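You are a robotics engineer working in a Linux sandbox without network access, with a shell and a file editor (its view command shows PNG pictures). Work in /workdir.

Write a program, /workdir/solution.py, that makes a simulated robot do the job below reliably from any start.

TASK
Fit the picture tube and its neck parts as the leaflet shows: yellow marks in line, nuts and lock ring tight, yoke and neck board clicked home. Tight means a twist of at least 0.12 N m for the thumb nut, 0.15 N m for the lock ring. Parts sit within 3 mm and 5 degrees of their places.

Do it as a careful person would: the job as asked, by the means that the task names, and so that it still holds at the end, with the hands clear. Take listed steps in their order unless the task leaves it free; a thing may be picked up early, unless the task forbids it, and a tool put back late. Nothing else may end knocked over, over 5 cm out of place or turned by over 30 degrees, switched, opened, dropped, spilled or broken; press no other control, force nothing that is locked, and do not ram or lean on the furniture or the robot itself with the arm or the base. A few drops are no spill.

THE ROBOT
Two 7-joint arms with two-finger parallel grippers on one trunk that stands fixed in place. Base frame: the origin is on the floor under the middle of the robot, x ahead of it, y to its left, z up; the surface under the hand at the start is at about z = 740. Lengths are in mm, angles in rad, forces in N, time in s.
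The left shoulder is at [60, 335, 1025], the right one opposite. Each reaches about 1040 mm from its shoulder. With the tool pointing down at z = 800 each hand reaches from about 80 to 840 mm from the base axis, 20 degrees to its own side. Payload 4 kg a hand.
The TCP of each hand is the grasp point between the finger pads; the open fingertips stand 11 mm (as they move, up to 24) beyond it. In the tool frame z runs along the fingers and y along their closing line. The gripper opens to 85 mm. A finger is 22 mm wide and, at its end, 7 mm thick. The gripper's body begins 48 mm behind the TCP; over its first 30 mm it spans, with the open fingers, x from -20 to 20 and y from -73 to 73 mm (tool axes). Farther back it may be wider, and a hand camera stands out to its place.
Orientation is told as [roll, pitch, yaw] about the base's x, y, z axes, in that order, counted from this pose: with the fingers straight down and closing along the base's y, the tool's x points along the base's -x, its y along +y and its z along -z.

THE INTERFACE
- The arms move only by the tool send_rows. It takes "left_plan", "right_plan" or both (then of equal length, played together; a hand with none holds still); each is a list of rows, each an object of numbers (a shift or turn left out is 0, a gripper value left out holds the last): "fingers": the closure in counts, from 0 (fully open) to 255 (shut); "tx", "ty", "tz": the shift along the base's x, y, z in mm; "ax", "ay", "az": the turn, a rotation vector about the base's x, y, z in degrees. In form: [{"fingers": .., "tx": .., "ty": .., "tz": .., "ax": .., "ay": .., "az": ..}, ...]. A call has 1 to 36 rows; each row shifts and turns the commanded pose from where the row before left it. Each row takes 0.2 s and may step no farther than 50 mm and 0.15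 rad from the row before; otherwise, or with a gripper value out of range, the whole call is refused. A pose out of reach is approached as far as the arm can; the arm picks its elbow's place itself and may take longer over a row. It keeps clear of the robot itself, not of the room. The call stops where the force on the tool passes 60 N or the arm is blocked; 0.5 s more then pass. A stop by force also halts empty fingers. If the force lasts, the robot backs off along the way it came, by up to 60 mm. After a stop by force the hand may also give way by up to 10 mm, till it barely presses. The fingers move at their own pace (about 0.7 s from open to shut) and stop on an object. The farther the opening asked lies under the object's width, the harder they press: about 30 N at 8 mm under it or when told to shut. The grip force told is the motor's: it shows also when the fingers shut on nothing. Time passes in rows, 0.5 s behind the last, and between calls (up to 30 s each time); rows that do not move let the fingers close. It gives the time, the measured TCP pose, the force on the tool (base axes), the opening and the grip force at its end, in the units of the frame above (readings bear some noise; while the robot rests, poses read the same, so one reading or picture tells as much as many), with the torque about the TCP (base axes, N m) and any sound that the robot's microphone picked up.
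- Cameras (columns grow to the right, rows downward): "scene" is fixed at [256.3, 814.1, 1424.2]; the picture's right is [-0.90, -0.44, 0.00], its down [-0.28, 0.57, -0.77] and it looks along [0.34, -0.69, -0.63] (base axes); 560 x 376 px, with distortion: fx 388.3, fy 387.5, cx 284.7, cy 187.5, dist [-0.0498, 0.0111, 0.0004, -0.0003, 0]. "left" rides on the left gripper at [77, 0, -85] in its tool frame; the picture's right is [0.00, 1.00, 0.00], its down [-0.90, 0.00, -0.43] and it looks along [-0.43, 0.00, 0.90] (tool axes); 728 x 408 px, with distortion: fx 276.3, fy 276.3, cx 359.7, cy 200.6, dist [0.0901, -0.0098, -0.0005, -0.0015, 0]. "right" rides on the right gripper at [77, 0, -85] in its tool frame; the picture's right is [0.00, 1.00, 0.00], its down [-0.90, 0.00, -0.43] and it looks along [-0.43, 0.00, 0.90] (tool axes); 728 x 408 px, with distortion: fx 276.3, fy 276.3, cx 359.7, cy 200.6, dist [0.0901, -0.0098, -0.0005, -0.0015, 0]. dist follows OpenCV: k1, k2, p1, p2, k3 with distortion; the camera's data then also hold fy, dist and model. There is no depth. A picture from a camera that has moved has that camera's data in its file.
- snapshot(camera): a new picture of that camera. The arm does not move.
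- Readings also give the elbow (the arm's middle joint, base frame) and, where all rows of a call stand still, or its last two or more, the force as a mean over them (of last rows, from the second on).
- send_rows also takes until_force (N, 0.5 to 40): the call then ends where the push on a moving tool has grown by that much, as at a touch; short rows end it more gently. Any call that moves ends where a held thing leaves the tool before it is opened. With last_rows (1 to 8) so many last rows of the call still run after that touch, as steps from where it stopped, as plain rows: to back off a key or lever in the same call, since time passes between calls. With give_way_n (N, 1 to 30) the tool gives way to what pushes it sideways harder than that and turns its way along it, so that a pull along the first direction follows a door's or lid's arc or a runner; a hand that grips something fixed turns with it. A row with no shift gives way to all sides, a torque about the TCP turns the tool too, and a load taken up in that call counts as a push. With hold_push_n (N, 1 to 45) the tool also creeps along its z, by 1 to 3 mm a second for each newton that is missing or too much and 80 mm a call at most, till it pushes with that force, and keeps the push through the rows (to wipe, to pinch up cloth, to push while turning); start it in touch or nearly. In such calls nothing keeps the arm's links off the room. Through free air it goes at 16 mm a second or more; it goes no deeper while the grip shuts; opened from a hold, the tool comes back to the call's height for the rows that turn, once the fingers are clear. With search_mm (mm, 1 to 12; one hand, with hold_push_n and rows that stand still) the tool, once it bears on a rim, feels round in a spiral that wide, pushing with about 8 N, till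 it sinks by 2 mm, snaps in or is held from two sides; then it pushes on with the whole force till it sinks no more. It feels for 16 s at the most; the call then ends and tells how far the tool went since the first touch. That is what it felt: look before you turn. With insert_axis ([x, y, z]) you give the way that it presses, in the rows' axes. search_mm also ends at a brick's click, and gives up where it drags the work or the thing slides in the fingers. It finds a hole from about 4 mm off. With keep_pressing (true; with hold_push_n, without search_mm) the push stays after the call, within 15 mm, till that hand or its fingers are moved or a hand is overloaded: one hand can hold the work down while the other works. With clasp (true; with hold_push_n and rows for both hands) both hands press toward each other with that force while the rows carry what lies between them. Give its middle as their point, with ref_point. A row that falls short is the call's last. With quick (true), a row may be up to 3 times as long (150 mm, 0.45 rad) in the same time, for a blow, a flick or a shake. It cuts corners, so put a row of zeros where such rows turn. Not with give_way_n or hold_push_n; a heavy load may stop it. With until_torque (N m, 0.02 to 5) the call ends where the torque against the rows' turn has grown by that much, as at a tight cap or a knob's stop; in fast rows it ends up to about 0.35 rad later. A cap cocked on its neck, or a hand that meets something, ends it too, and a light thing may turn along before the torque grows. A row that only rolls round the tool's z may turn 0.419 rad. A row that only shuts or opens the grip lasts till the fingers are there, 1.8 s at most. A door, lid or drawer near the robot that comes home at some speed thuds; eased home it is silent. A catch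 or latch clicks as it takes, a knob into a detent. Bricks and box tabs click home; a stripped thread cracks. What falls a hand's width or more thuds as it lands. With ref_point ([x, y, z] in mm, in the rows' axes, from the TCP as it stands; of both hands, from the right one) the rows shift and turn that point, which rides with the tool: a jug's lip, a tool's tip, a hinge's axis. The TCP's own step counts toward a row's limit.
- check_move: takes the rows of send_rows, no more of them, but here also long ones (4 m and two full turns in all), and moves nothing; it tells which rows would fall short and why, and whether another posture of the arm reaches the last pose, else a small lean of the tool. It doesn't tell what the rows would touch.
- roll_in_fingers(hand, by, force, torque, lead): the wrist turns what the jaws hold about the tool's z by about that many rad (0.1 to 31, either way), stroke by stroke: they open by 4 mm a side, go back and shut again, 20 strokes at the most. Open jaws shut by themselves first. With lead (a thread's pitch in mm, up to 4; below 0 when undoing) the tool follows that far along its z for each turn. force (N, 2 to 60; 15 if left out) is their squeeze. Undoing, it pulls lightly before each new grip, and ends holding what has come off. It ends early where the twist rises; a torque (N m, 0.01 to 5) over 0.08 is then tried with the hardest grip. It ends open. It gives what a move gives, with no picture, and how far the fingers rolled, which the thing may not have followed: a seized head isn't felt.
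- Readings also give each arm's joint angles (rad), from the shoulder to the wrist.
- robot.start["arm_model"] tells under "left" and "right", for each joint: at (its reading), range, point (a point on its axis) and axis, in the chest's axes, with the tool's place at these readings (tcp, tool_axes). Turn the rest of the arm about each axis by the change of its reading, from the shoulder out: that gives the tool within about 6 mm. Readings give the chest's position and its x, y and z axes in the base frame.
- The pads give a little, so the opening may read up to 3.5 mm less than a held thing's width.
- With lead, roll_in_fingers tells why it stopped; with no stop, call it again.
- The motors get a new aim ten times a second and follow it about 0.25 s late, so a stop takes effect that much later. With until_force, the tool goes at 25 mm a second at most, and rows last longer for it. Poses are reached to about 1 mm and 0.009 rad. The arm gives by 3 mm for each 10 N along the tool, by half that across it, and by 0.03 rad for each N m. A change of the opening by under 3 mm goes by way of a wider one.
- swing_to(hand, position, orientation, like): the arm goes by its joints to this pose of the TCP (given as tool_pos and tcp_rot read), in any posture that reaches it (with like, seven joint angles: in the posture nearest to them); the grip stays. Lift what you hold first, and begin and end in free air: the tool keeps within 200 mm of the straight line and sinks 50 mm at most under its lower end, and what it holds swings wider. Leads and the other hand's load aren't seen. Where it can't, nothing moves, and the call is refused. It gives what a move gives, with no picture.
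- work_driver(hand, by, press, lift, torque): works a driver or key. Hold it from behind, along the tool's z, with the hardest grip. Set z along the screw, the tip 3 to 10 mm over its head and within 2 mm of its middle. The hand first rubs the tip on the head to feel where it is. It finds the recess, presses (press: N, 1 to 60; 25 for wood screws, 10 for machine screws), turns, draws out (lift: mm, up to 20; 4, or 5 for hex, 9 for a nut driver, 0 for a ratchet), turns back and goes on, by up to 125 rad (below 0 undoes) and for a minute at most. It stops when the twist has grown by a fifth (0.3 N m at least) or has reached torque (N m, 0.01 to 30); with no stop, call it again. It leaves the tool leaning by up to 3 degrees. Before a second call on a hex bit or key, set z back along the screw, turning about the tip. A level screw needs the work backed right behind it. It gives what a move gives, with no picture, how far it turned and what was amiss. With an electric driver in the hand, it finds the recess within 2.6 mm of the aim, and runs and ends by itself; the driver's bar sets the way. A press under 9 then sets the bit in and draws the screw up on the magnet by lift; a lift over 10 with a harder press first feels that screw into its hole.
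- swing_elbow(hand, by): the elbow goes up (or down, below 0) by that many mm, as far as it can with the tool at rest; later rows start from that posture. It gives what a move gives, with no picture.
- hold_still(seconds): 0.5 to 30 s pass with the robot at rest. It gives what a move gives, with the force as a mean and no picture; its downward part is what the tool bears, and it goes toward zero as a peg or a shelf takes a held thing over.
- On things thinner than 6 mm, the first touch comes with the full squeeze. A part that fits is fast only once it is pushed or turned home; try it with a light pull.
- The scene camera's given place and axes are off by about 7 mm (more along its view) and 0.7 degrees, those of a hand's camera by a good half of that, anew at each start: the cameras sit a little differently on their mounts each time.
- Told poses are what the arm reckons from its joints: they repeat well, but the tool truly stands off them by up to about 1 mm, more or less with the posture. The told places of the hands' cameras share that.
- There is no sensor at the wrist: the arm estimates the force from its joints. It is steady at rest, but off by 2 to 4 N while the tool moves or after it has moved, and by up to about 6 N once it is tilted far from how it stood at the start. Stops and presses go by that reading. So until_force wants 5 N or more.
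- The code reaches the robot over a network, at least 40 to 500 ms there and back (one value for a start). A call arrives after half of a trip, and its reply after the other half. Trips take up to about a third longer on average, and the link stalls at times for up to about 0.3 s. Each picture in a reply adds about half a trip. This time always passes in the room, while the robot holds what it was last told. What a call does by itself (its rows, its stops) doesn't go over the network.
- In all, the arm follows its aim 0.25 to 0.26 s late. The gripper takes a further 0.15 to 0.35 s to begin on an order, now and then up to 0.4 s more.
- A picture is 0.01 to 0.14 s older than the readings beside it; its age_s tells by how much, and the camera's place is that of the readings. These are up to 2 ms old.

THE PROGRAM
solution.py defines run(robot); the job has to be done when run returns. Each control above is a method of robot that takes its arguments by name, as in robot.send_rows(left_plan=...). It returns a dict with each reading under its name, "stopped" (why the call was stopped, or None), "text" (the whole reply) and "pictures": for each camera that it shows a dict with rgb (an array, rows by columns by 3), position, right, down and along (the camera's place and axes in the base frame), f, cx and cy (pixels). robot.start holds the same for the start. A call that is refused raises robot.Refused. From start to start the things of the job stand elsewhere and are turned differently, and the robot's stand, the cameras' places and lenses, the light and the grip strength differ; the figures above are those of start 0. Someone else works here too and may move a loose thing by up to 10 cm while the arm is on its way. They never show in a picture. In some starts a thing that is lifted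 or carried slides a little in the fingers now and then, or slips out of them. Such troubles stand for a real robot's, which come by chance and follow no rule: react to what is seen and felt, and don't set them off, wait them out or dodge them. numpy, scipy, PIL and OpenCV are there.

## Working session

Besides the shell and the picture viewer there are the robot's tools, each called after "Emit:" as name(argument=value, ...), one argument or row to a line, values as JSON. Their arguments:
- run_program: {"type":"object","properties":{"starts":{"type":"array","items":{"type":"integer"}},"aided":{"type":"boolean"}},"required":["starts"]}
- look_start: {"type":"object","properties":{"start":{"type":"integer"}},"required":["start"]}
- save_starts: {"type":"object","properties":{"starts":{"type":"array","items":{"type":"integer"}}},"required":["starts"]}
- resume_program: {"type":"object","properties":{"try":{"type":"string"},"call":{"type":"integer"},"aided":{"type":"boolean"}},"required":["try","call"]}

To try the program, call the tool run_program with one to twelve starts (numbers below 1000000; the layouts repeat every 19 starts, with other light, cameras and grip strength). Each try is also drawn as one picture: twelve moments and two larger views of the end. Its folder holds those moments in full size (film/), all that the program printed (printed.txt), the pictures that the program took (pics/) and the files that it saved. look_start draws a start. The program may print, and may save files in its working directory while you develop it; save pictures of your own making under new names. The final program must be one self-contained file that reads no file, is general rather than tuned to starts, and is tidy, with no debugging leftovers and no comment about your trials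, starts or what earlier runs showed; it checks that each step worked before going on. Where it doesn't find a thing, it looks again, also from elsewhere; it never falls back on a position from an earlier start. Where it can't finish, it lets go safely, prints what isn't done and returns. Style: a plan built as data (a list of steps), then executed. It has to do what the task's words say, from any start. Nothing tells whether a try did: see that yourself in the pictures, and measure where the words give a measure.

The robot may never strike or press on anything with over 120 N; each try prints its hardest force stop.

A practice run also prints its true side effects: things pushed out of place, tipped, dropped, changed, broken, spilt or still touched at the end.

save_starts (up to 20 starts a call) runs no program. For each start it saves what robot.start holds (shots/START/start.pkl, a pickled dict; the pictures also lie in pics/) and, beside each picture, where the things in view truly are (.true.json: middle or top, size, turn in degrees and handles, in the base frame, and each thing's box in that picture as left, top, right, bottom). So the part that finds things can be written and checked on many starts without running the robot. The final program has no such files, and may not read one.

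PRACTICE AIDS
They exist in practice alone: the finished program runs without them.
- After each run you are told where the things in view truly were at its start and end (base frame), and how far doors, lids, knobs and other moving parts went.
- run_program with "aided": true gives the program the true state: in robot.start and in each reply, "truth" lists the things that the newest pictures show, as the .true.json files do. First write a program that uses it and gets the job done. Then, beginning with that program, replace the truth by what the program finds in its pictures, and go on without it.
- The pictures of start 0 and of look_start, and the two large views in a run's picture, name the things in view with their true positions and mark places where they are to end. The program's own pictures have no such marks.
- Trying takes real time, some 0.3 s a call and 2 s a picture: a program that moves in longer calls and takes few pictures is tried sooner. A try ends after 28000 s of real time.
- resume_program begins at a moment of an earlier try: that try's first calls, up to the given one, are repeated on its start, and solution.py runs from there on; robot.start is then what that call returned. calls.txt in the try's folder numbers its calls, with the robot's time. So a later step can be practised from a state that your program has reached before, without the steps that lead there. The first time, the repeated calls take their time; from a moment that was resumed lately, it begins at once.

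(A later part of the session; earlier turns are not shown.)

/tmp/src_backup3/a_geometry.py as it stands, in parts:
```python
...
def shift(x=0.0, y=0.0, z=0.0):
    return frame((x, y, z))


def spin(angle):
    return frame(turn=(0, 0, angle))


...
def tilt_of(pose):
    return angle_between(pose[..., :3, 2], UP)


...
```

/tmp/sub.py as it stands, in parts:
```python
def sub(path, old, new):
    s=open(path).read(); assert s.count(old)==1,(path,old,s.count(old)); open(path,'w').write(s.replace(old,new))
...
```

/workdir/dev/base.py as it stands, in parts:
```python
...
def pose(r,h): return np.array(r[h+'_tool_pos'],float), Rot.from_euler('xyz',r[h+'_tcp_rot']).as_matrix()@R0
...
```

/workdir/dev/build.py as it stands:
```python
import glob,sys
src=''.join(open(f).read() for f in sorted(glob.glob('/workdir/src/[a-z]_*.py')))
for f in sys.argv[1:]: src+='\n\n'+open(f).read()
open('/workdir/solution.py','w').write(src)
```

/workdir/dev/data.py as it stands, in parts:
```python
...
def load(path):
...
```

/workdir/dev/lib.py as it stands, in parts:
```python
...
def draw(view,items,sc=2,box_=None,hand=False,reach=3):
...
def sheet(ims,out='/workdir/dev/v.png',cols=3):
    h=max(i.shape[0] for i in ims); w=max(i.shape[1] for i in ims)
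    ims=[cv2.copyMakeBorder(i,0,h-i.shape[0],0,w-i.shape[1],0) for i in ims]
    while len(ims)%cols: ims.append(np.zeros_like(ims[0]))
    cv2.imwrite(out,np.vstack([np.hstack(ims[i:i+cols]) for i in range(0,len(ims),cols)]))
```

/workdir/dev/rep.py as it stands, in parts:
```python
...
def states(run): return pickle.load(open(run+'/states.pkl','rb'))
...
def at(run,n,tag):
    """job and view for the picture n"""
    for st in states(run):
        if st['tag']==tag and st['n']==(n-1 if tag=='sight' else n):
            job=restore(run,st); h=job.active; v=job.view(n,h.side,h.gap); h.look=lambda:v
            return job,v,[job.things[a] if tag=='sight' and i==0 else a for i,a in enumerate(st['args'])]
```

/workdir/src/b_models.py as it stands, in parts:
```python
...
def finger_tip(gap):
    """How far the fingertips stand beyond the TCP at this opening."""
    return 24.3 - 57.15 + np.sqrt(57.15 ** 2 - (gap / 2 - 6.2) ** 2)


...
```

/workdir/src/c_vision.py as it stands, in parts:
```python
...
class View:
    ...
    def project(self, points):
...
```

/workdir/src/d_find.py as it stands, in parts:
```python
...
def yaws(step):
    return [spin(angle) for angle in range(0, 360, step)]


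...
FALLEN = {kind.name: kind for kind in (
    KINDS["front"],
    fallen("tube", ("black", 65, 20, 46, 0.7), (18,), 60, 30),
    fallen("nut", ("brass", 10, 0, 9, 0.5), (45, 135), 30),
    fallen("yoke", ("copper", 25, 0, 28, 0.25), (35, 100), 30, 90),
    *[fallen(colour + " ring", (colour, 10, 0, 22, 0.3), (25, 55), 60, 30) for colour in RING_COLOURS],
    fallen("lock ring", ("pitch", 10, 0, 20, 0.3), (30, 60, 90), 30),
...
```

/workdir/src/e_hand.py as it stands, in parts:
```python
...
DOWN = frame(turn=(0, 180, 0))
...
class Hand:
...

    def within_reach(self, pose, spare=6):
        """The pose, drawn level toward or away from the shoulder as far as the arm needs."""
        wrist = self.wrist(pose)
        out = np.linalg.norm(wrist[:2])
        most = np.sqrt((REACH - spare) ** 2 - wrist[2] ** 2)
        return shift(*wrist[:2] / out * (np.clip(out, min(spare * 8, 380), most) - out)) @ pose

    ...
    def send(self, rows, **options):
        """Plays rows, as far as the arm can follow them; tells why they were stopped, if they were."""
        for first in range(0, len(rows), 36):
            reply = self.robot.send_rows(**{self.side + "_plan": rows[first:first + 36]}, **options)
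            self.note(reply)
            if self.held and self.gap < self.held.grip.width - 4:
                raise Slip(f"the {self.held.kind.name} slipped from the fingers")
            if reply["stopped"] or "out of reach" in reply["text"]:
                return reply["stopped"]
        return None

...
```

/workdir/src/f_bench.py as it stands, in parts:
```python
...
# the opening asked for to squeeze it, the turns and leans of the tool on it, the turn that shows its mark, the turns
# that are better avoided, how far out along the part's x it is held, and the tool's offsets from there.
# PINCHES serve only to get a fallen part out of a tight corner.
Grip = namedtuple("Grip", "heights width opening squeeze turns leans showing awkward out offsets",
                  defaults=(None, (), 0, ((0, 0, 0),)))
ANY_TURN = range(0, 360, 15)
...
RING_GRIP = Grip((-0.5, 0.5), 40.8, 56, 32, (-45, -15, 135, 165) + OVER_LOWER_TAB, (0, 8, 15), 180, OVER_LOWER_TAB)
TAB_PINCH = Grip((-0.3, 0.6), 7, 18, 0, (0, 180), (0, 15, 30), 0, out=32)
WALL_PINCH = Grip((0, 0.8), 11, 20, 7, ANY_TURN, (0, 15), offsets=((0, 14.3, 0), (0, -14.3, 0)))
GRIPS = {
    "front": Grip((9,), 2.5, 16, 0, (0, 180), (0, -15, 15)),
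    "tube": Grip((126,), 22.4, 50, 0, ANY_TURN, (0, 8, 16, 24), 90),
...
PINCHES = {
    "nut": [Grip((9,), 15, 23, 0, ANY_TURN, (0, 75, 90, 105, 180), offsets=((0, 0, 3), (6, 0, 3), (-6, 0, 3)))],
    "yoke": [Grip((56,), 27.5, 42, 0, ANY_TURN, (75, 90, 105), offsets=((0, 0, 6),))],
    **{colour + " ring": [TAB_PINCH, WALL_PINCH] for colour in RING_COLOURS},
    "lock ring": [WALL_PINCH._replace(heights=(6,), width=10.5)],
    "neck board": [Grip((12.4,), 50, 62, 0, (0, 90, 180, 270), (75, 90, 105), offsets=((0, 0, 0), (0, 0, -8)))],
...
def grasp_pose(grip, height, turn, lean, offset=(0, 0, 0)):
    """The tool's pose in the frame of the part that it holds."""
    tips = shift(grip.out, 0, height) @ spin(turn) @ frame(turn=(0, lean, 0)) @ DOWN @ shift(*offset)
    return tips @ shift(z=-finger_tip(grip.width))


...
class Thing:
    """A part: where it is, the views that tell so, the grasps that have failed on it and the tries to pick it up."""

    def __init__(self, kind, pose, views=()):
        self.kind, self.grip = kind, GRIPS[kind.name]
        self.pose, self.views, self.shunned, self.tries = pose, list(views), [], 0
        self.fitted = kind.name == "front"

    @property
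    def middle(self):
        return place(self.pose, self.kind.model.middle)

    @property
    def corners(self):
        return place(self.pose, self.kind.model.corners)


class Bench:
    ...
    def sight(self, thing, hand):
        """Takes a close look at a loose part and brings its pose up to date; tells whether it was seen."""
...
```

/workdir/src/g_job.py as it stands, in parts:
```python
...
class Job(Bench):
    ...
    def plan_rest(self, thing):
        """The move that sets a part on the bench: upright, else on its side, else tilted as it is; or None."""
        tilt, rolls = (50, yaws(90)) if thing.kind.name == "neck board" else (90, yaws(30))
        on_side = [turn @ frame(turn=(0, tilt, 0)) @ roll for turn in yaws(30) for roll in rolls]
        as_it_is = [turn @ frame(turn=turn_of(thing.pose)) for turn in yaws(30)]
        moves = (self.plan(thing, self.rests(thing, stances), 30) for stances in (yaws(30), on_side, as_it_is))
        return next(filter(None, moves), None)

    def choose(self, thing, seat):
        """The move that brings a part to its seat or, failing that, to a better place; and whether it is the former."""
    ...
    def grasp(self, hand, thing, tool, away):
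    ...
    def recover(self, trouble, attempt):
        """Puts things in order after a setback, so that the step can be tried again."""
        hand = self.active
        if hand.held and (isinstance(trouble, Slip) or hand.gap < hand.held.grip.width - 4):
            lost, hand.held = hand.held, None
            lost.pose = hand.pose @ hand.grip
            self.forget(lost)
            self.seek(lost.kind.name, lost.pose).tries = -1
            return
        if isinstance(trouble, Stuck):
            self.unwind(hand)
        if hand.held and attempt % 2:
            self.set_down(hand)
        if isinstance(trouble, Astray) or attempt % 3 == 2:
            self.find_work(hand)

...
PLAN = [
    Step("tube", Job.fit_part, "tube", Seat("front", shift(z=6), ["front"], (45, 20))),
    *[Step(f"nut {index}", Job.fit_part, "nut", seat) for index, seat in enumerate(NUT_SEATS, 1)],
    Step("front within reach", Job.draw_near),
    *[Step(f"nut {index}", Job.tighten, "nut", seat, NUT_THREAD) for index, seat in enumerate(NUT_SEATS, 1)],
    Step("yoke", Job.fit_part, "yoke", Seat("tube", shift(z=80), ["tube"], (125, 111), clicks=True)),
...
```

```bash
cd /workdir; cat dev/rep.py dev/hook.py dev/mkresume.py; cat /tmp/sub.py; grep -v '^   #' runs/029_start90/log.txt | cut -c1-170 | tail -70
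```

```text
exec(open('/workdir/dev/lib.py').read())
class _R: pass
def picture(run,n,side):
    shots=[int(l.split()[0]) for l in open(run+'/calls.txt') if 'snapshot' in l]
    files=sorted((f[:-5] for f in glob.glob(run+'/pics/*.json') if '/000_' not in f and 'true' not in f),key=lambda f:int(f.split('/')[-1].split('_')[0]))
    assert len(files)==len(shots),(len(files),len(shots))
    f=files[shots.index(n)]; assert f.endswith(side)
    p=json.load(open(f+'.json')); p['rgb']=cv2.imread(f+'.png')[:,:,::-1].copy(); return p
def states(run): return pickle.load(open(run+'/states.pkl','rb'))
def restore(run,st):
    job=Job.__new__(Job); job.hands=[]; job.missed=np.array([550.,0,740]); job.reserved=np.zeros((0,3)); job.phantoms=[]; job.stands=st.get('stands',[]) and [(STAND,p) for p in st['stands']]
    for side,h in zip(('right','left'),st['hands']):
        H=Hand.__new__(Hand); H.side=side; H.eye=Eye(); H.eye.mount=h['mount'].copy(); H.eye.grey=h['grey']; H.pose=h['pose']; H.gap=h['gap']; H.joints=h['joints']; H.grip=h['grip']; H.shoulder=h['shoulder']; H.sense=h['sense']; H.outward=np.sign(H.shoulder[1]); H.held=None; H.unreached=[]; job.hands.append(H)
    cache={}
    def view(n,side,gap):
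        if n not in cache:
            cache[n]=View(job.hands[side=='left'].eye,picture(run,n,side),gap); cache[n].n=n
        return cache[n]
    job.view=view; job.things=[]
    for name,pose,fitted,vs,sh in st['things']:
        t=Thing(KINDS[name],pose.copy()); t.views=[view(*v) for v in vs]; t.fitted=fitted; t.shunned=[(t.grip,p) for p in sh]; job.things.append(t)
    for t,f in zip(job.things,st.get('fallen',[])): t.kind=FALLEN[t.kind.name] if f else t.kind
    for H,h in zip(job.hands,st['hands']):
        if h['held'] is not None: H.held=job.things[h['held']]
    job.active=job.hands[st['active']]; job.overview=[view(*v) for v in st['overview']]; job.seated={k:job.things[v] for k,v in st['seated'].items() if v is not None}
    return job
def at(run,n,tag):
    """job and view for the picture n"""
    for st in states(run):
        if st['tag']==tag and st['n']==(n-1 if tag=='sight' else n):
            job=restore(run,st); h=job.active; v=job.view(n,h.side,h.gap); h.look=lambda:v
            return job,v,[job.things[a] if tag=='sight' and i==0 else a for i,a in enumerate(st['args'])]
# ---- development hook
import pickle, time, traceback
np.set_printoptions(suppress=True, precision=1, linewidth=250)
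_L = {'f': None, 'n': 0, 't': 0.0, 'truth': None}
def log(*a):
    if _L['f'] is None: _L['f'] = open('log.txt', 'w')
    print(*a, file=_L['f'], flush=True)
_TN={'front':'television front','tube':'picture tube','nut':'thumb nut','yoke':'deflection yoke','lock ring':'lock ring','neck board':'neck board',**{c+' ring':c+' magnet ring' for c in('purple','white','green')}}
def _vs(thing, pose=None):
    pose = thing.pose if pose is None else pose
    m = place(pose, thing.kind.model.middle); s = '%s %s y%.1f t%.1f' % (thing.kind.name, m, yaw_of(pose), tilt_of(pose))
    T = _L['truth']
    if T:
        tt = [t for t in (T['things'] if isinstance(T, dict) else T) if t['name'] == _TN[thing.kind.name]]
        if tt:
            t = min(tt, key=lambda t: np.linalg.norm(m - t['centre']))
            s += ' | err %s dy%.0f truetilt %s foot %s' % (m - t['centre'], wrap(yaw_of(pose) - t['yaw']) * thing.kind.marked, t['tilt'], t['foot_top_z'][0])
    return s
class Proxy:
    def __init__(self, robot):
        self.r, self.start, self.Refused = robot, robot.start, robot.Refused
    def __getattr__(self, name):
        def call(**kw):
            try: r = getattr(self.r, name)(**kw)
            except self.Refused as e:
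                log('   REFUSED', name, str(e)[:300]); raise
            _L['n'] += 1; _L['t'] = r.get('time', _L['t'])
            if 'truth' in r and name == 'snapshot': _L['truth'] = r['truth']
            if name == 'snapshot':
                r['pictures'][kw['camera']]['n'] = _L['n']; return r
            side = kw.get('hand') or ('left' if 'left_plan' in kw else 'right')
            rows = kw.get(side + '_plan', [])
            tot = np.array([sum(x.get(k, 0) for x in rows) for k in ('tx', 'ty', 'tz', 'ax', 'ay', 'az')])
            f = [x['fingers'] for x in rows if 'fingers' in x]
            extra = [l[:160] for l in r['text'].split('\n') if l.strip() and not l.startswith(('left_', 'right_', 'time', 'chest', 'truth', 'left joints', 'right joints', 'stopped in'))]
            log('   #%d %.1f %s %s n%d %s%s %s -> %s %s F%s T%s g%.1f/%.0f q%s %s %s' % (_L['n'], _L['t'], name[:5], side[0], len(rows), tot, ' f%d' % f[-1] if f else '',
                {k: v for k, v in kw.items() if k.startswith(('until', 'hold', 'search'))} or '', np.array(r[side + '_tool_pos']), np.degrees(r[side + '_tcp_rot']), np.array(r[side + '_force']),
                r[side + '_wrist_torque'], r[side + '_finger_gap'], r[side + '_grip_force'], np.degrees(r[side + '_joint angles']).round().astype(int), 'STOP ' + r['stopped'][:75] if r['stopped'] else '', extra or ''))
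            return r
        return call
_vinit = View.__init__
def _vi(self, eye, picture, gap):
    _vinit(self, eye, picture, gap); self.n = picture.get('n', 0)
View.__init__ = _vi
def _state(job):
    ix = lambda t: job.things.index(t) if t in job.things else None
    vd = lambda v: (v.n, 'right' if v.eye is job.hands[0].eye else 'left', v.gap)
    return dict(n=_L['n'], fallen=[t.kind is not KINDS[t.kind.name] for t in job.things], things=[(t.kind.name, t.pose.copy(), t.fitted, [vd(v) for v in t.views], [p for g,p in t.shunned]) for t in job.things],
                hands=[dict(pose=h.pose, gap=h.gap, joints=h.joints, mount=h.eye.mount, grey=h.eye.grey, held=ix(h.held), grip=h.grip, shoulder=h.shoulder, sense=h.sense) for h in job.hands],
                stands=[p for m,p in job.stands], active=job.hands.index(job.active), overview=[vd(v) for v in job.overview], seated={k: ix(v) for k, v in job.seated.items()})
_S = []
def _keep(job, tag, **more):
    _S.append(dict(_state(job), tag=tag, **more))
def _wrap(name, before=None, after=None):
    inner = getattr(Job, name)
    def outer(self, *a, **k):
        t0 = time.process_time(); memo = before(self, *a, **k) if before else None
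        try: r = inner(self, *a, **k)
        except Setback as e:
            log('  ', name, 'SETBACK', e, '@%d' % _L['n'], _refs(), _last['fit'][1:]); raise
        if after: log('  ', name, after(self, memo, r, *a, **k), 'cpu%.1f' % (time.process_time() - t0))
        return r
    setattr(Job, name, outer)
_last = {}
_fit, _refine = fit, refine
def fit(*a, **k):
    _last['fit'] = r = _fit(*a, **k); return r
def refine(*a, **k):
    r = _refine(*a, **k); _last.setdefault('ref', []).append('%.2f(c%.2f e%.2f)' % r[1:]); return r
def _refs(): return ' '.join(_last.pop('ref', [])[-4:])
def _b(tag):
    def before(job, *a, **k):
        _last.pop('ref', None); _keep(job, tag, args=[job.things.index(x) if isinstance(x, Thing) else x if isinstance(x, (list, str)) else x.n if isinstance(x, View) else None for x in a])
        return _S[-1]
    return before
_wrap('sight', _b('sight'), lambda j, m, r, thing, hand: '%s@%d %s moved %s %s' % ('' if r else 'NOTSEEN ', _L['n'], _vs(thing), np.array(apart(m['things'][m['args'][0]][1], thing.pose)), _refs()))
def _held(j, m, r, hand, view):
    j.scene(); old = hand.pose @ m['hands'][m['active']]['grip']; th = hand.held
    return '@%d %s change %s %s %s' % (view.n, _vs(th), (th.pose - old)[:3, 3], turn_of(th.pose @ inverse(old)), _refs())
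_wrap('check_held', _b('held'), _held)
def _work(j, m, r, view, guides):
    ch = j.front.pose @ inverse(m['things'][j.things.index(j.front)][1]); g = j.fitted(*guides)[0]
    at = g.pose[:3, 3] + (0, 0, 150 * (g is not j.front))
    return '@%d %s change %s %s e%.2f n%d' % (view.n, _vs(g), place(ch, at) - at, turn_of(ch), *_last['fit'][1:])
_wrap('check_work', _b('work'), _work)
def _seat(j, m, r, hand, th, seat):
    return '@%d %s %s off %s turned %.1f' % (_L['n'], _vs(th), _refs(), np.array(apart(th.pose, _last['fit'].pose)), r)
_wrap('check_seated', _b('seated'), _seat)
_wrap('survey', None, lambda j, m, r, w: '\n' + '\n'.join('      ' + _vs(t) for t in j.things) + '\n      ' + str([(h.eye.grey, (inverse(MOUNT) @ h.eye.mount)[:3, 3], turn_of(inverse(MOUNT) @ h.eye.mount)) for h in j.hands]))
_wrap('choose', None, lambda j, m, r, th, seat: r[0] and '%s direct=%s lean %.0f heading %.0f>%.0f strain %.2f %.2f' % (r[0].hand.side, r[1], tilt_of(r[0].grasp @ DOWN), r[0].hand.heading(th.pose @ r[0].grasp), r[0].hand.heading(r[0].goal @ r[0].grasp), r[0].hand.strain(th.pose @ r[0].grasp), r[0].hand.strain(r[0].goal @ r[0].grasp)))
for _n in ('grasp', 'put', 'set_down', 'seek', 'slide', 'screw', 'find_work', 'straighten'):
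    _wrap(_n, lambda j, *a, _n=_n, **k: log('  ', _n))
_perform = Job.perform
def _perf(self, step, *a, **k):
    log('STEP', step.label, step.action.__name__, '#%d t%.0f' % (_L['n'], _L['t'])); _keep(self, 'step', step=[s is step for s in PLAN].index(True))
    try: ok = _perform(self, step, *a, **k)
    finally: pickle.dump(_S, open('states.pkl', 'wb'))
    return ok
Job.perform = _perf
_run = run
def run(robot):
    try: _run(Proxy(robot))
    except Exception:
        log(traceback.format_exc()); print(traceback.format_exc()[-600:])
    finally:
        pickle.dump(_S, open('states.pkl', 'wb')); print('calls', _L['n'], 'time', _L['t'], 'cpu %.0f' % time.process_time())
# usage: mkresume.py run n  -> dev/state.py : makes Job.survey restore the state kept at call n
exec(open('/workdir/dev/rep.py').read())
import base64,zlib
run,n=sys.argv[1],int(sys.argv[2])
sts=states(run); st=[s for s in sts if s['n']<=n][-1]; step=[s for s in sts if s['n']<=n and s['tag']=='step'][-1]['step']
first=sts[0]
stands=[shift(*p[:3,3]) for nm,p,*_ in first['things'] if nm.split()[0] in RING_COLOURS]
pics={}
for k,side,gap in st['overview']+[v for t in st['things'] for v in t[3]]:
    p=picture(run,k,side); p['rgb']=cv2.imencode('.jpg',p['rgb'],[cv2.IMWRITE_JPEG_QUALITY,98,cv2.IMWRITE_JPEG_SAMPLING_FACTOR,cv2.IMWRITE_JPEG_SAMPLING_FACTOR_444])[1].tobytes(); pics[k]=p
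blob=base64.b64encode(pickle.dumps((st,stands,pics,step),protocol=4)).decode()
open('/workdir/dev/state.py','w').write('''import base64
_st,_stands,_pics,_step=pickle.loads(base64.b64decode("%s"))
del PLAN[:_step]
def _restore(job,wanted):
    cache={}
    for H,h in zip(job.hands,_st['hands']): H.eye.mount=h['mount'].copy(); H.eye.grey=h['grey']; H.grip=h['grip']
    def view(n,side,gap):
        if n not in cache:
            p=dict(_pics[n]); p['rgb']=cv2.imdecode(np.frombuffer(p['rgb'],np.uint8),1); cache[n]=View(job.hands[side=='left'].eye,p,gap)
        return cache[n]
    for name,pose,fitted,vs,sh in _st['things']:
        t=Thing(KINDS[name],pose.copy()); t.views=[view(*v) for v in vs]; t.fitted=fitted; job.things.append(t)
    for H,h in zip(job.hands,_st['hands']):
        if h['held'] is not None: H.held=job.things[h['held']]
    job.active=job.hands[_st['active']]; job.overview=[view(*v) for v in _st['overview']]
    job.seated={k:job.things[v] for k,v in _st['seated'].items() if v is not None}; job.stands=[(STAND,p) for p in _stands]
Job.survey=_restore
'''%blob)
print('state at',st['n'],st['tag'],'step',step,len(blob))
def sub(path, old, new):
    s=open(path).read(); assert s.count(old)==1,(path,old,s.count(old)); open(path,'w').write(s.replace(old,new))
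def between(path, a, b, new):
    s=open(path).read(); i=s.index(a); j=s.index(b,i+1); open(path,'w').write(s[:i]+new+s[j:])
   choose left direct=True lean 0 heading 103>178 strain 0.65 0.00 cpu0.3
   sight @469 white ring [ 440.5 -255.1  756.6] y-88.5 t0.0 | err [ 0.5 -1.1 -1.4] dy-0 truetilt 0 foot 756.0 moved [1. 0.] 0.97(c0.98 e0.98) 0.97(c0.98 e0.98) cpu0.4
   grasp
   put
   check_held @476 white ring [609.6  60.  943.4] y15.9 t0.7 | err [-0.4  0.  -1.6] dy-0 truetilt 0 foot 943.0 change [-1.3 -0.2  0.2] [ 0.3  0.5 -0.3] 0.72(c0.77 e0.88) 
   check_work @476 tube [606.7  58.8 838.1] y176.4 t0.1 | err [-0.3 -0.2 -0.9] dy0 truetilt 0 foot 746.0 change [0.1 0.  0.3] [-0.  -0.1 -0.1] e0.65 n269 cpu1.4
   check_held @479 white ring [610.6  60.  907.2] y17.3 t0.4 | err [-0.4 -0.  -1.8] dy0 truetilt 1 foot 906.0 change [-0.3 -0.2 -0.4] [0.  0.4 0.5] 0.77(c0.81 e0.91) 0.67
   check_work @479 tube [606.6  58.7 838.4] y176.4 t0.1 | err [-0.4 -0.3 -0.6] dy0 truetilt 0 foot 746.0 change [-0.1 -0.   0.3] [-0.1 -0.  -0. ] e0.58 n259 cpu1.4
   check_work @484 tube [606.7  58.7 838.3] y176.4 t0.1 | err [-0.3 -0.3 -0.7] dy0 truetilt 0 foot 746.0 change [-0.   0.  -0.1] [-0. -0.  0.] e0.58 n268 cpu1.5
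   check_seated @484 white ring [610.8  60.  876.2] y16.4 t0.1 | err [-0.2  0.   0.2] dy0 truetilt 0 foot 874.0 0.91(c0.93 e0.95) 0.79(c0.85 e0.85) 0.70(c0.82 e0.70) off 
STEP green ring 1 fit_part #484 t1218
   choose left direct=True lean 0 heading 287>238 strain 0.10 0.00 cpu0.3
   sight @486 green ring [ 499.  -155.6  758.8] y103.2 t0.0 | err [0.  0.4 0.8] dy-1 truetilt 0 foot 756.0 moved [0.6 0.7] 0.92(c0.98 e0.87) 0.91(c0.98 e0.87) cpu0.5
   choose left direct=True lean 0 heading 286>238 strain 0.10 0.00 cpu0.3
   sight @488 green ring [ 499.2 -155.7  758. ] y103.5 t0.0 | err [0.2 0.3 0. ] dy-1 truetilt 0 foot 756.0 moved [0.8 0.3] 0.89(c0.98 e0.83) 0.89(c0.98 e0.83) cpu0.4
   grasp
   put
   check_held @495 green ring [607.5  62.8 943.4] y76.9 t0.6 | err [-0.5 -0.2 -0.6] dy-0 truetilt 0 foot 942.0 change [ 0.  -1.  -1.3] [-0.3  0.3  0.1] 0.97(c0.99 e0.96) 
   check_work @495 tube [606.8  58.6 838.2] y176.3 t0.2 | err [-0.2 -0.4 -0.8] dy0 truetilt 0 foot 746.0 change [ 0.2 -0.1 -0.1] [-0.1  0.1 -0. ] e0.58 n314 cpu1.5
   check_held @498 green ring [607.3  62.9 906.9] y76.3 t0.8 | err [-0.7 -1.1 -1.1] dy0 truetilt 1 foot 906.0 change [-0.5  0.3  0.2] [-0.4  0.6  0.4] 0.97(c0.99 e0.97) 0
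   check_work @498 tube [606.7  58.9 838.5] y176.5 t0.1 | err [-0.3 -0.1 -0.5] dy0 truetilt 0 foot 746.0 change [-0.1  0.3  0.3] [0.1 0.  0.1] e0.42 n307 cpu1.5
   check_work @504 tube [606.4  58.7 838.4] y176.5 t0.1 | err [-0.6 -0.3 -0.6] dy1 truetilt 0 foot 746.0 change [-0.3 -0.2 -0.2] [-0.  -0.1  0. ] e0.55 n321 cpu1.5
   check_seated @504 green ring [607.4  63.1 880.3] y76.5 t0.1 | err [-0.6 -0.9  0.3] dy1 truetilt 0 foot 878.0 0.94(c0.97 e0.93) 0.72(c0.83 e0.75) 0.73(c0.86 e0.71) off 
STEP green ring 2 fit_part #504 t1250
   choose left direct=True lean 0 heading 120>298 strain 0.52 0.21 cpu0.2
   sight @506 green ring [ 381.2 -254.8  757.1] y-76.4 t0.0 | err [ 0.2 -0.8 -0.9] dy-0 truetilt 0 foot 756.0 moved [1.2 0.5] 0.92(c0.97 e0.91) 0.92(c0.97 e0.91) cpu0.5
   choose left direct=True lean 0 heading 120>298 strain 0.52 0.21 cpu0.3
   sight @508 green ring [ 381.3 -255.2  757.3] y-76.2 t0.0 | err [ 0.3 -1.2 -0.7] dy-0 truetilt 0 foot 756.0 moved [0.5 0.2] 0.95(c0.98 e0.93) 0.95(c0.98 e0.93) cpu0.4
   grasp
   put
   put SETBACK the green ring slipped from the fingers @514  (np.float64(0.9344729344729344), 351)
   seek
   choose None cpu2.4
   sight @521 green ring [ 426.  -207.6  766. ] y88.3 t90.5 | err [ 1.  -0.6  0. ] dy38 truetilt 90 foot 734.0 moved [1.4 0.6] 0.83(c0.92 e0.82) 0.57(c0.78 e0.46) 0.46(c0
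   choose None cpu2.3
   seek
   choose None cpu2.1
   sight @529 green ring [ 425.4 -207.1  764.4] y87.5 t90.0 | err [ 0.4 -0.1 -1.6] dy37 truetilt 90 foot 734.0 moved [2.5 0.1] 0.54(c0.74 e0.44) 0.53(c0.75 e0.42) 0.66(c0
   choose None cpu2.2
   find_work
   seek
   choose None cpu2.2
   sight @543 green ring [ 425.1 -207.   764.6] y87.6 t90.0 | err [ 0.1 -0.  -1.4] dy38 truetilt 90 foot 734.0 moved [2.1 0.3] 0.55(c0.75 e0.47) 0.55(c0.77 e0.42) 0.68(c0
   choose None cpu2.3
   seek
   choose None cpu2.2
   sight @557 green ring [ 425.6 -207.1  767. ] y86.3 t90.0 | err [ 0.6 -0.1  1. ] dy36 truetilt 90 foot 734.0 moved [1.3 0.4] 0.57(c0.80 e0.41) 0.53(c0.78 e0.36) 0.44(c0
   choose None cpu2.4
   seek
   choose left direct=True lean 8 heading 231>326 strain 0.00 0.89 cpu0.0
   sight @575 green ring [ 421.9 -211.7  764.6] y114.3 t90.2 | err [-3.1 -4.7 -1.4] dy64 truetilt 90 foot 734.0 moved [ 26.8 117.2] 0.96(c0.97 e0.97) 0.94(c0.98 e0.92) 0.
   choose None cpu2.7
   find_work
   seek
   choose right direct=True lean 8 heading 152>262 strain 0.00 0.70 cpu0.0
   sight @598 green ring [ 424.4 -208.9  759.5] y-151.8 t89.8 | err [-0.6 -1.9 -6.5] dy158 truetilt 90 foot 734.0 moved [ 21.5 173.7] 0.82(c0.93 e0.76) 0.96(c0.98 e0.97) 
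   choose None cpu1.7
   seek
   choose right direct=True lean 8 heading 152>262 strain 0.00 0.70 cpu0.0
   sight @614 green ring [ 423.4 -209.7  760.5] y89.1 t89.4 | err [-1.6 -2.7 -5.5] dy39 truetilt 90 foot 734.0 moved [20.4 99.7] 0.97(c0.98 e0.99) 0.96(c0.99 e0.94) 0.83(
   choose None cpu2.3
   seek
   choose right direct=True lean 8 heading 152>262 strain 0.00 0.70 cpu0.1
   sight @630 green ring [ 420.5 -214.   765.6] y-37.4 t89.4 | err [-4.5 -7.  -0.4] dy-87 truetilt 90 foot 734.0 moved [ 24.  109.1] 0.84(c0.95 e0.78) 0.96(c0.97 e0.97) 0
   choose None cpu1.3
   find_work
   seek
   choose left direct=True lean 8 heading 233>326 strain 0.00 0.89 cpu0.1
   sight @653 green ring [ 423.7 -209.9  762.1] y-144.8 t89.2 | err [-1.3 -2.9 -3.9] dy165 truetilt 90 foot 734.0 moved [ 18.8 164.9] 0.96(c0.97 e0.97) 0.81(c0.92 e0.76) 
   choose None cpu1.3
```

```bash
cd /workdir; cp -r src /tmp/src_backup4; cat > /tmp/e1.py <<'EOF'
exec(open('/tmp/sub.py').read())
sub('src/f_bench.py', '''that are better avoided, how far out along the part's x it is held, and the tool's offsets from there.
# PINCHES serve only to get a fallen part out of a tight corner.
Grip = namedtuple("Grip", "heights width opening squeeze turns leans showing awkward out offsets",
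                  defaults=(None, (), 0, ((0, 0, 0),)))''', '''that are better avoided, how far out along the part's x it is held, the tool's offsets from there, and its roll.
# PINCHES serve only to get a fallen part out of a tight corner.
Grip = namedtuple("Grip", "heights width opening squeeze turns leans showing awkward out offsets roll",
                  defaults=(None, (), 0, ((0, 0, 0),), 0))''')
sub('src/f_bench.py', '''GRIPS = {
    "front"''', '''FACE_PINCH = Grip((2,), 4, 16, 0, ANY_TURN, (90,), offsets=((0, 0, -12),), roll=90)
GRIPS = {
    "front"''')
sub('src/f_bench.py', '[TAB_PINCH, WALL_PINCH] for', '[TAB_PINCH, WALL_PINCH, FACE_PINCH] for')
sub('src/f_bench.py', 'return tips @ shift(z=-finger_tip(grip.width))', 'return tips @ spin(grip.roll) @ shift(z=-finger_tip(grip.width))')
sub('src/d_find.py', '(colour, 10, 0, 22, 0.3), (25, 55), 60, 30)', '(colour, 10, 0, 22, 0.3), (25, 55, 90), 60, 30)')
sub('src/g_job.py', '''        """The move that sets a part on the bench: upright, else on its side, else tilted as it is; or None."""
        tilt, rolls = (50, yaws(90)) if thing.kind.name == "neck board" else (90, yaws(30))
''', '''        """The move that sets a part on the bench: upright, else on its side, else tilted as it is; or None.

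        A flat part isn't stood on its edge but leant, so that it comes to lie as the fingers leave.
        """
        flat = thing.kind.name == "neck board" or GRIPS[thing.kind.name] is RING_GRIP
        tilt, rolls = (50, yaws(90)) if flat else (90, yaws(30))
''')
sub('src/e_hand.py', '''            if self.held and self.gap < self.held.grip.width - 4:
''', '''            if self.emptied:
''')
sub('src/e_hand.py', '''    def within_reach(self, pose, spare=6):''', '''    @property
    def emptied(self):
        """Whether the fingers have shut farther than the held part would let them."""
        return bool(self.held) and self.gap < max(self.held.grip.width - 4, 1)

    def within_reach(self, pose, spare=6):''')
sub('src/g_job.py', '''        if hand.held and (isinstance(trouble, Slip) or hand.gap < hand.held.grip.width - 4):''', '''        if hand.emptied or (hand.held and isinstance(trouble, Slip)):''')
EOF
python3 /tmp/e1.py; awk 'length>120' src/*.py; cat dev/lib.py | head -30; cat > /tmp/t1.py <<'EOF'
exec(open('/workdir/dev/rep.py').read())
import time
run='runs/029_start90'
for n in (521,529,575,598,614):
    job,v,args=at(run,n,'sight'); th=args[0]; th.kind=FALLEN[th.kind.name]
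    ok=job.sight(th,job.active)
    seat=[s for s in PLAN if s.label=='green ring 2'][0].seat
    t=time.time(); m,d=job.choose(th,seat)
    print(n,ok,th.middle,tilt_of(th.pose),'tab dir',th.pose[:3,0].round(2),'axis',th.pose[:3,2].round(2),m and (m.hand.side,d,th.grip.width,tilt_of(th.pose@m.grasp@DOWN),tilt_of(m.goal@m.grasp@DOWN),tilt_of(m.goal),m.goal[:3,3]),round(time.time()-t,1))
EOF
python3 /tmp/t1.py; grep -E 'g[0-9]\.[0-9]/' runs/02[5-9]*/log.txt | grep -oE 'g[0-9]\.[0-9]/[0-9]+' | sort | uniq -c | sort -rn | head
```

```text
import pickle,glob,json,sys,time,numpy as np
np.set_printoptions(suppress=True,precision=2,linewidth=200)
for _f in sorted(glob.glob('/workdir/src/[a-z]_*.py')): exec(compile(open(_f).read(),_f,'exec'))
def draw(view,items,sc=2,box_=None,hand=False,reach=3):
    im=np.clip(view.image/view.eye.grey*140,0,255).astype(np.uint8)[:,:,::-1]
    if box_ is None and items:
        q=np.concatenate([view.project(place(p,m.corners)) for m,p in items]); lo=np.clip(q.min(0)-12,0,[700,380]).astype(int); hi=np.clip(q.max(0)+12,lo+20,[728,408]).astype(int); box_=[*lo,*hi]
    if box_ is None: box_=[0,0,728,408]
    im=im[box_[1]:box_[3],box_[0]:box_[2]]
    if sc>20: sc=sc/max(im.shape[:2])
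    im=cv2.resize(im,None,fx=sc,fy=sc,interpolation=cv2.INTER_CUBIC)
    f=lambda q:tuple(np.round(((q-box_[:2])+.5)*sc-.5).astype(int))
    for m,p in items:
        l=outline(view,m,p,by_hand=not hand); q,w=trace(l,reach)
        for a,b,c in zip(view.project(l.points),q,w): cv2.circle(im,f(a),1,(0,255,0) if c>0 and np.linalg.norm(a-b)<1 else (0,255,255) if c>0 else (255,0,255),-1)
    return im
def sheet(ims,out='/workdir/dev/v.png',cols=3):
    h=max(i.shape[0] for i in ims); w=max(i.shape[1] for i in ims)
    ims=[cv2.copyMakeBorder(i,0,h-i.shape[0],0,w-i.shape[1],0) for i in ims]
    while len(ims)%cols: ims.append(np.zeros_like(ims[0]))
    cv2.imwrite(out,np.vstack([np.hstack(ims[i:i+cols]) for i in range(0,len(ims),cols)]))
521 True [ 426.01 -207.57  766.03] 90.53296407299267 tab dir [ 0.51  0.6  -0.62] axis [-0.77  0.64 -0.01] ('right', False, 4, np.float64(38.14999274087283), np.float64(39.999999999999986), np.float64(50.00000000000001), array([374.11, 125.4 , 756.12])) 1.8
529 True [ 425.35 -207.06  764.44] 89.96650080508728 tab dir [ 0.51  0.61 -0.61] axis [-0.77  0.64  0.  ] ('right', False, 4, np.float64(37.502389923638106), np.float64(39.999999999999986), np.float64(50.00000000000001), array([374.11, 125.4 , 756.12])) 1.6
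575 True [ 425.53 -206.95  769.53] 89.32731650075445 tab dir [-0.34 -0.42  0.84] axis [-0.76  0.65  0.01] ('right', False, 7, np.float64(76.76843401084572), np.float64(51.61919811386499), np.float64(50.00000000000001), array([368.47, -45.57, 756.12])) 0.6
598 True [ 425.79 -207.68  765.86] 89.213063094259 tab dir [-0.43 -0.49  0.76] axis [ 0.76 -0.65  0.01] ('right', False, 7, np.float64(66.92520420245668), np.float64(20.00000000000001), np.float64(50.00000000000001), array([375.66, 131.14, 756.12])) 0.4
614 True [ 425.66 -207.15  766.6 ] 90.6021215070958 tab dir [-0.42 -0.5   0.75] axis [ 0.76 -0.65 -0.01] ('right', False, 7, np.float64(68.47885868689775), np.float64(20.00000000000001), np.float64(50.00000000000001), array([375.66, 131.14, 756.12])) 0.4
      4 g8.0/28
      3 g0.0/26
      2 g8.0/27
      2 g2.9/27
      1 g6.0/0
      1 g3.3/19
      1 g3.0/19
      1 g0.0/20
```

```bash
cd /workdir; sed -i 's/\[TAB_PINCH, WALL_PINCH, FACE_PINCH\]/[FACE_PINCH, TAB_PINCH, WALL_PINCH]/' src/f_bench.py; cat > /tmp/t1.py <<'EOF'
exec(open('/workdir/dev/rep.py').read())
import time
run='runs/029_start90'
ims=[]
for n in (521,529,575,598,614,630):
    job,v,args=at(run,n,'sight'); th=args[0]; th.kind=FALLEN[th.kind.name]
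    ok=job.sight(th,job.active)
    seat=[s for s in PLAN if s.label=='green ring 2'][0].seat
    t=time.time(); m,d=job.choose(th,seat)
    print(n,ok,len(th.views),th.pose[:3,3],tilt_of(th.pose),'tab dir',th.pose[:3,0].round(2),m and (m.hand.side,d,th.grip.width,round(tilt_of(th.pose@m.grasp@DOWN)),round(tilt_of(m.goal@m.grasp@DOWN))),round(time.time()-t,1))
    c=v.project(np.array([425,-207,766.])).astype(int)
    ims.append(draw(v,[(th.kind.model,th.pose)],3,[max(c[0]-55,0),max(c[1]-55,0),c[0]+55,c[1]+55]))
sheet(ims)
EOF
python3 /tmp/t1.py
```

```text
521 True 2 [ 425.3  -211.51  768.79] 90.53296407299267 tab dir [ 0.51  0.6  -0.62] ('right', False, 4, 38, 40) 0.6
529 True 2 [ 424.62 -211.04  767.14] 89.96650080508728 tab dir [ 0.51  0.61 -0.61] ('right', False, 4, 38, 40) 0.5
575 True 1 [ 428.57 -206.39  765.79] 89.32731650075445 tab dir [-0.34 -0.42  0.84] ('left', False, 4, 27, 48) 0.6
598 True 1 [ 426.18 -204.22  762.47] 89.213063094259 tab dir [-0.43 -0.49  0.76] ('right', False, 4, 34, 42) 0.5
614 True 1 [ 426.03 -203.61  763.29] 90.6021215070958 tab dir [-0.42 -0.5   0.75] ('right', False, 4, 34, 42) 0.5
630 True 1 [ 427.78 -207.62  761.02] 88.51205254617037 tab dir [-0.26 -0.34  0.9 ] ('right', False, 4, 35, 48) 0.6
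```

View /workdir/dev/v.png

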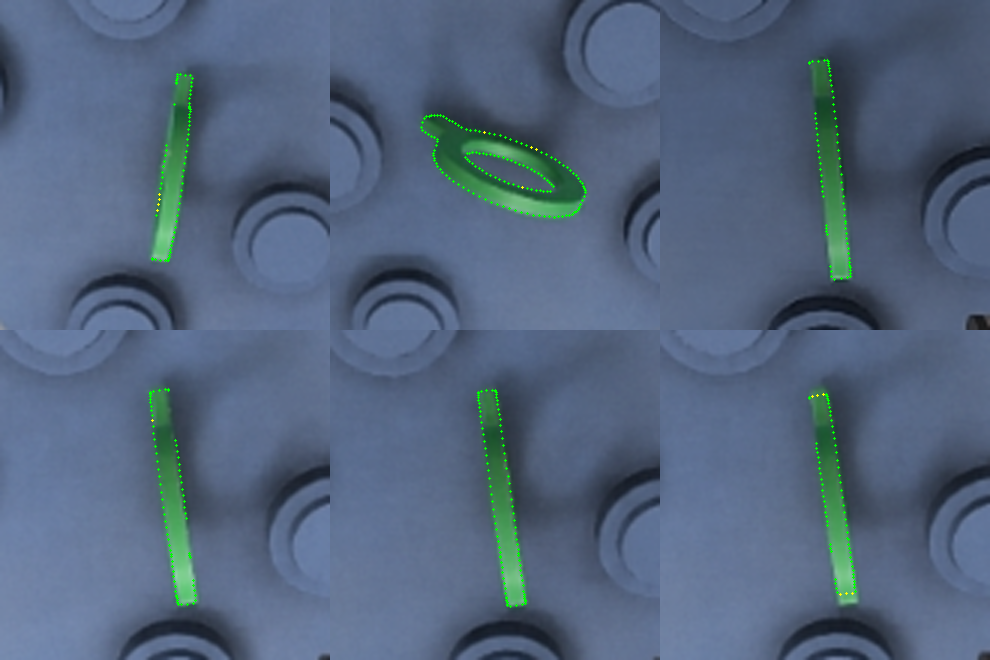

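```bash
cd /workdir; grep -nE '^   #5(1[3-9]|2[01])' runs/029_start90/log.txt | cut -c1-150; python3 - <<'EOF'
import pickle
print([(s['n'],s['tag']) for s in pickle.load(open('runs/029_start90/states.pkl','rb')) if 500<s['n']<530])
EOF
python3 dev/mkresume.py runs/029_start90 520; python3 dev/build.py dev/hook.py dev/state.py; ls -la solution.py
```

```text
632:   #513 1267.8 send_ l n4 [ 0.  0. 25. -0. -0.  0.]  -> [ 381.3 -251.3  802.8] [ 0.3 -0.1 58.6] F[ 0.4 -0.9 -0.6] T[0.16, -0.05, -0.06] g40.4/32 q
634:   #514 1269.8 send_ l n36 [224.9 309.6 161.5  -0.9  -0.4 212.8]  -> [ 380.9 -251.9  954.5] [-0.2  0.2 58.5] F[1.2 0.6 2.4] T[-0.09, 0.23, 0.06] g
637:   #515 1275.3 send_ l n20 [ 89.1 751.9 125.5   0.2   0.2  33.3]  -> [ 470.9  500.1 1077.5] [ 0.2 -0.1 91.7] F[0.9 0.  0.5] T[0.1, 0.17, 0.07] g31
638:   #516 1281.5 send_ r n24 [ -62.7  248.8  -59.6    0.2   -0.2 -164.5] f0  -> [ 408.7 -251.1 1020.2] [  0.1   0.1 103.8] F[ 0.6 -0.7  0.3] T[0.06,
639:   #518 1287.1 send_ r n24 [ -0.7   0.6  -0.2   0.3   0.1 179.8] f0  -> [ 408.5 -251.4 1020.5] [  0.1  -0.4 -76.4] F[-0.5 -1.8  0.7] T[0.24, -0.16
641:   #520 1297.4 send_ r n9 [  17.3   44.  -129.3    0.4    0.1  -44.5] f74  -> [ 425.2 -207.8  891.1] [  -0.3    0.1 -121.3] F[2.1 0.2 0.1] T[-0.1,
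[(503, 'seated'), (504, 'work'), (504, 'step'), (505, 'sight'), (507, 'sight'), (520, 'sight'), (528, 'sight')]
state at 520 sight step 16 3599736
-rw-r--r-- 1 agent agent 3708283 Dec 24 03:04 solution.py
```

Emit:
resume_program(
  try="029_start90",
  call=520,
  aided=true,
)

```text
start 90: the program ran to its end; ended at 1521 s after 107 calls; force stops 0; side effects: none; picture: runs/030_start90/film.png
truly, at the start (base frame, mm): television front middle [588.0, 61.0, 760.0], turned 177.0 degrees; picture tube middle [619.0, 344.0, 846.0], turned -168.0 degrees; purple magnet ring middle [441.0, -156.0, 758.0], turned 80.0 degrees; purple magnet ring middle [499.0, -254.0, 758.0], turned -100.0 degrees; white magnet ring middle [380.0, -156.0, 758.0], turned 92.0 degrees; white magnet ring middle [440.0, -254.0, 758.0], turned -88.0 degrees; green magnet ring middle [381.0, -254.0, 758.0], turned -76.0 degrees; green magnet ring middle [499.0, -156.0, 758.0], turned 104.0 degrees; thumb nut middle [543.0, 222.0, 749.0], turned 152.0 degrees; thumb nut middle [466.0, 393.0, 757.0], turned 10.0 degrees; thumb nut middle [485.0, 460.0, 749.0], turned 25.0 degrees; thumb nut middle [409.0, 16.0, 749.0], turned 157.0 degrees; deflection yoke middle [639.0, -134.0, 785.0], turned 146.0 degrees; lock ring middle [561.0, -268.0, 754.0], turned 170.0 degrees; neck board middle [480.0, -332.0, 754.0], turned 0.0 degrees; ring board middle [510.0, -205.0, 749.0], turned -90.0 degrees
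truly, at the end (base frame, mm): television front middle [582.0, 60.0, 760.0], turned 177.0 degrees; picture tube middle [607.0, 59.0, 839.0], turned 176.0 degrees; purple magnet ring middle [602.0, 57.0, 864.0], turned -161.0 degrees; purple magnet ring middle [606.0, 54.0, 868.0], turned -101.0 degrees; white magnet ring middle [610.0, 56.0, 872.0], turned -44.0 degrees; white magnet ring middle [611.0, 61.0, 876.0], turned 16.0 degrees; green magnet ring middle [604.0, 63.0, 884.0], turned 136.0 degrees; green magnet ring middle [608.0, 64.0, 880.0], turned 76.0 degrees; thumb nut middle [523.0, -1.0, 777.0], turned 110.0 degrees; thumb nut middle [530.0, 127.0, 777.0], turned -56.0 degrees; thumb nut middle [683.0, -10.0, 777.0], turned 91.0 degrees; thumb nut middle [690.0, 118.0, 777.0], turned 154.0 degrees; deflection yoke middle [607.0, 59.0, 863.0], turned 176.0 degrees; lock ring middle [607.0, 59.0, 892.0], turned 164.0 degrees; neck board middle [607.0, 59.0, 936.0], turned 176.0 degrees; red plug middle [597.0, -568.0, 745.0], turned -85.0 degrees
Done.
calls 107 time 1521.3 cpu 31
```

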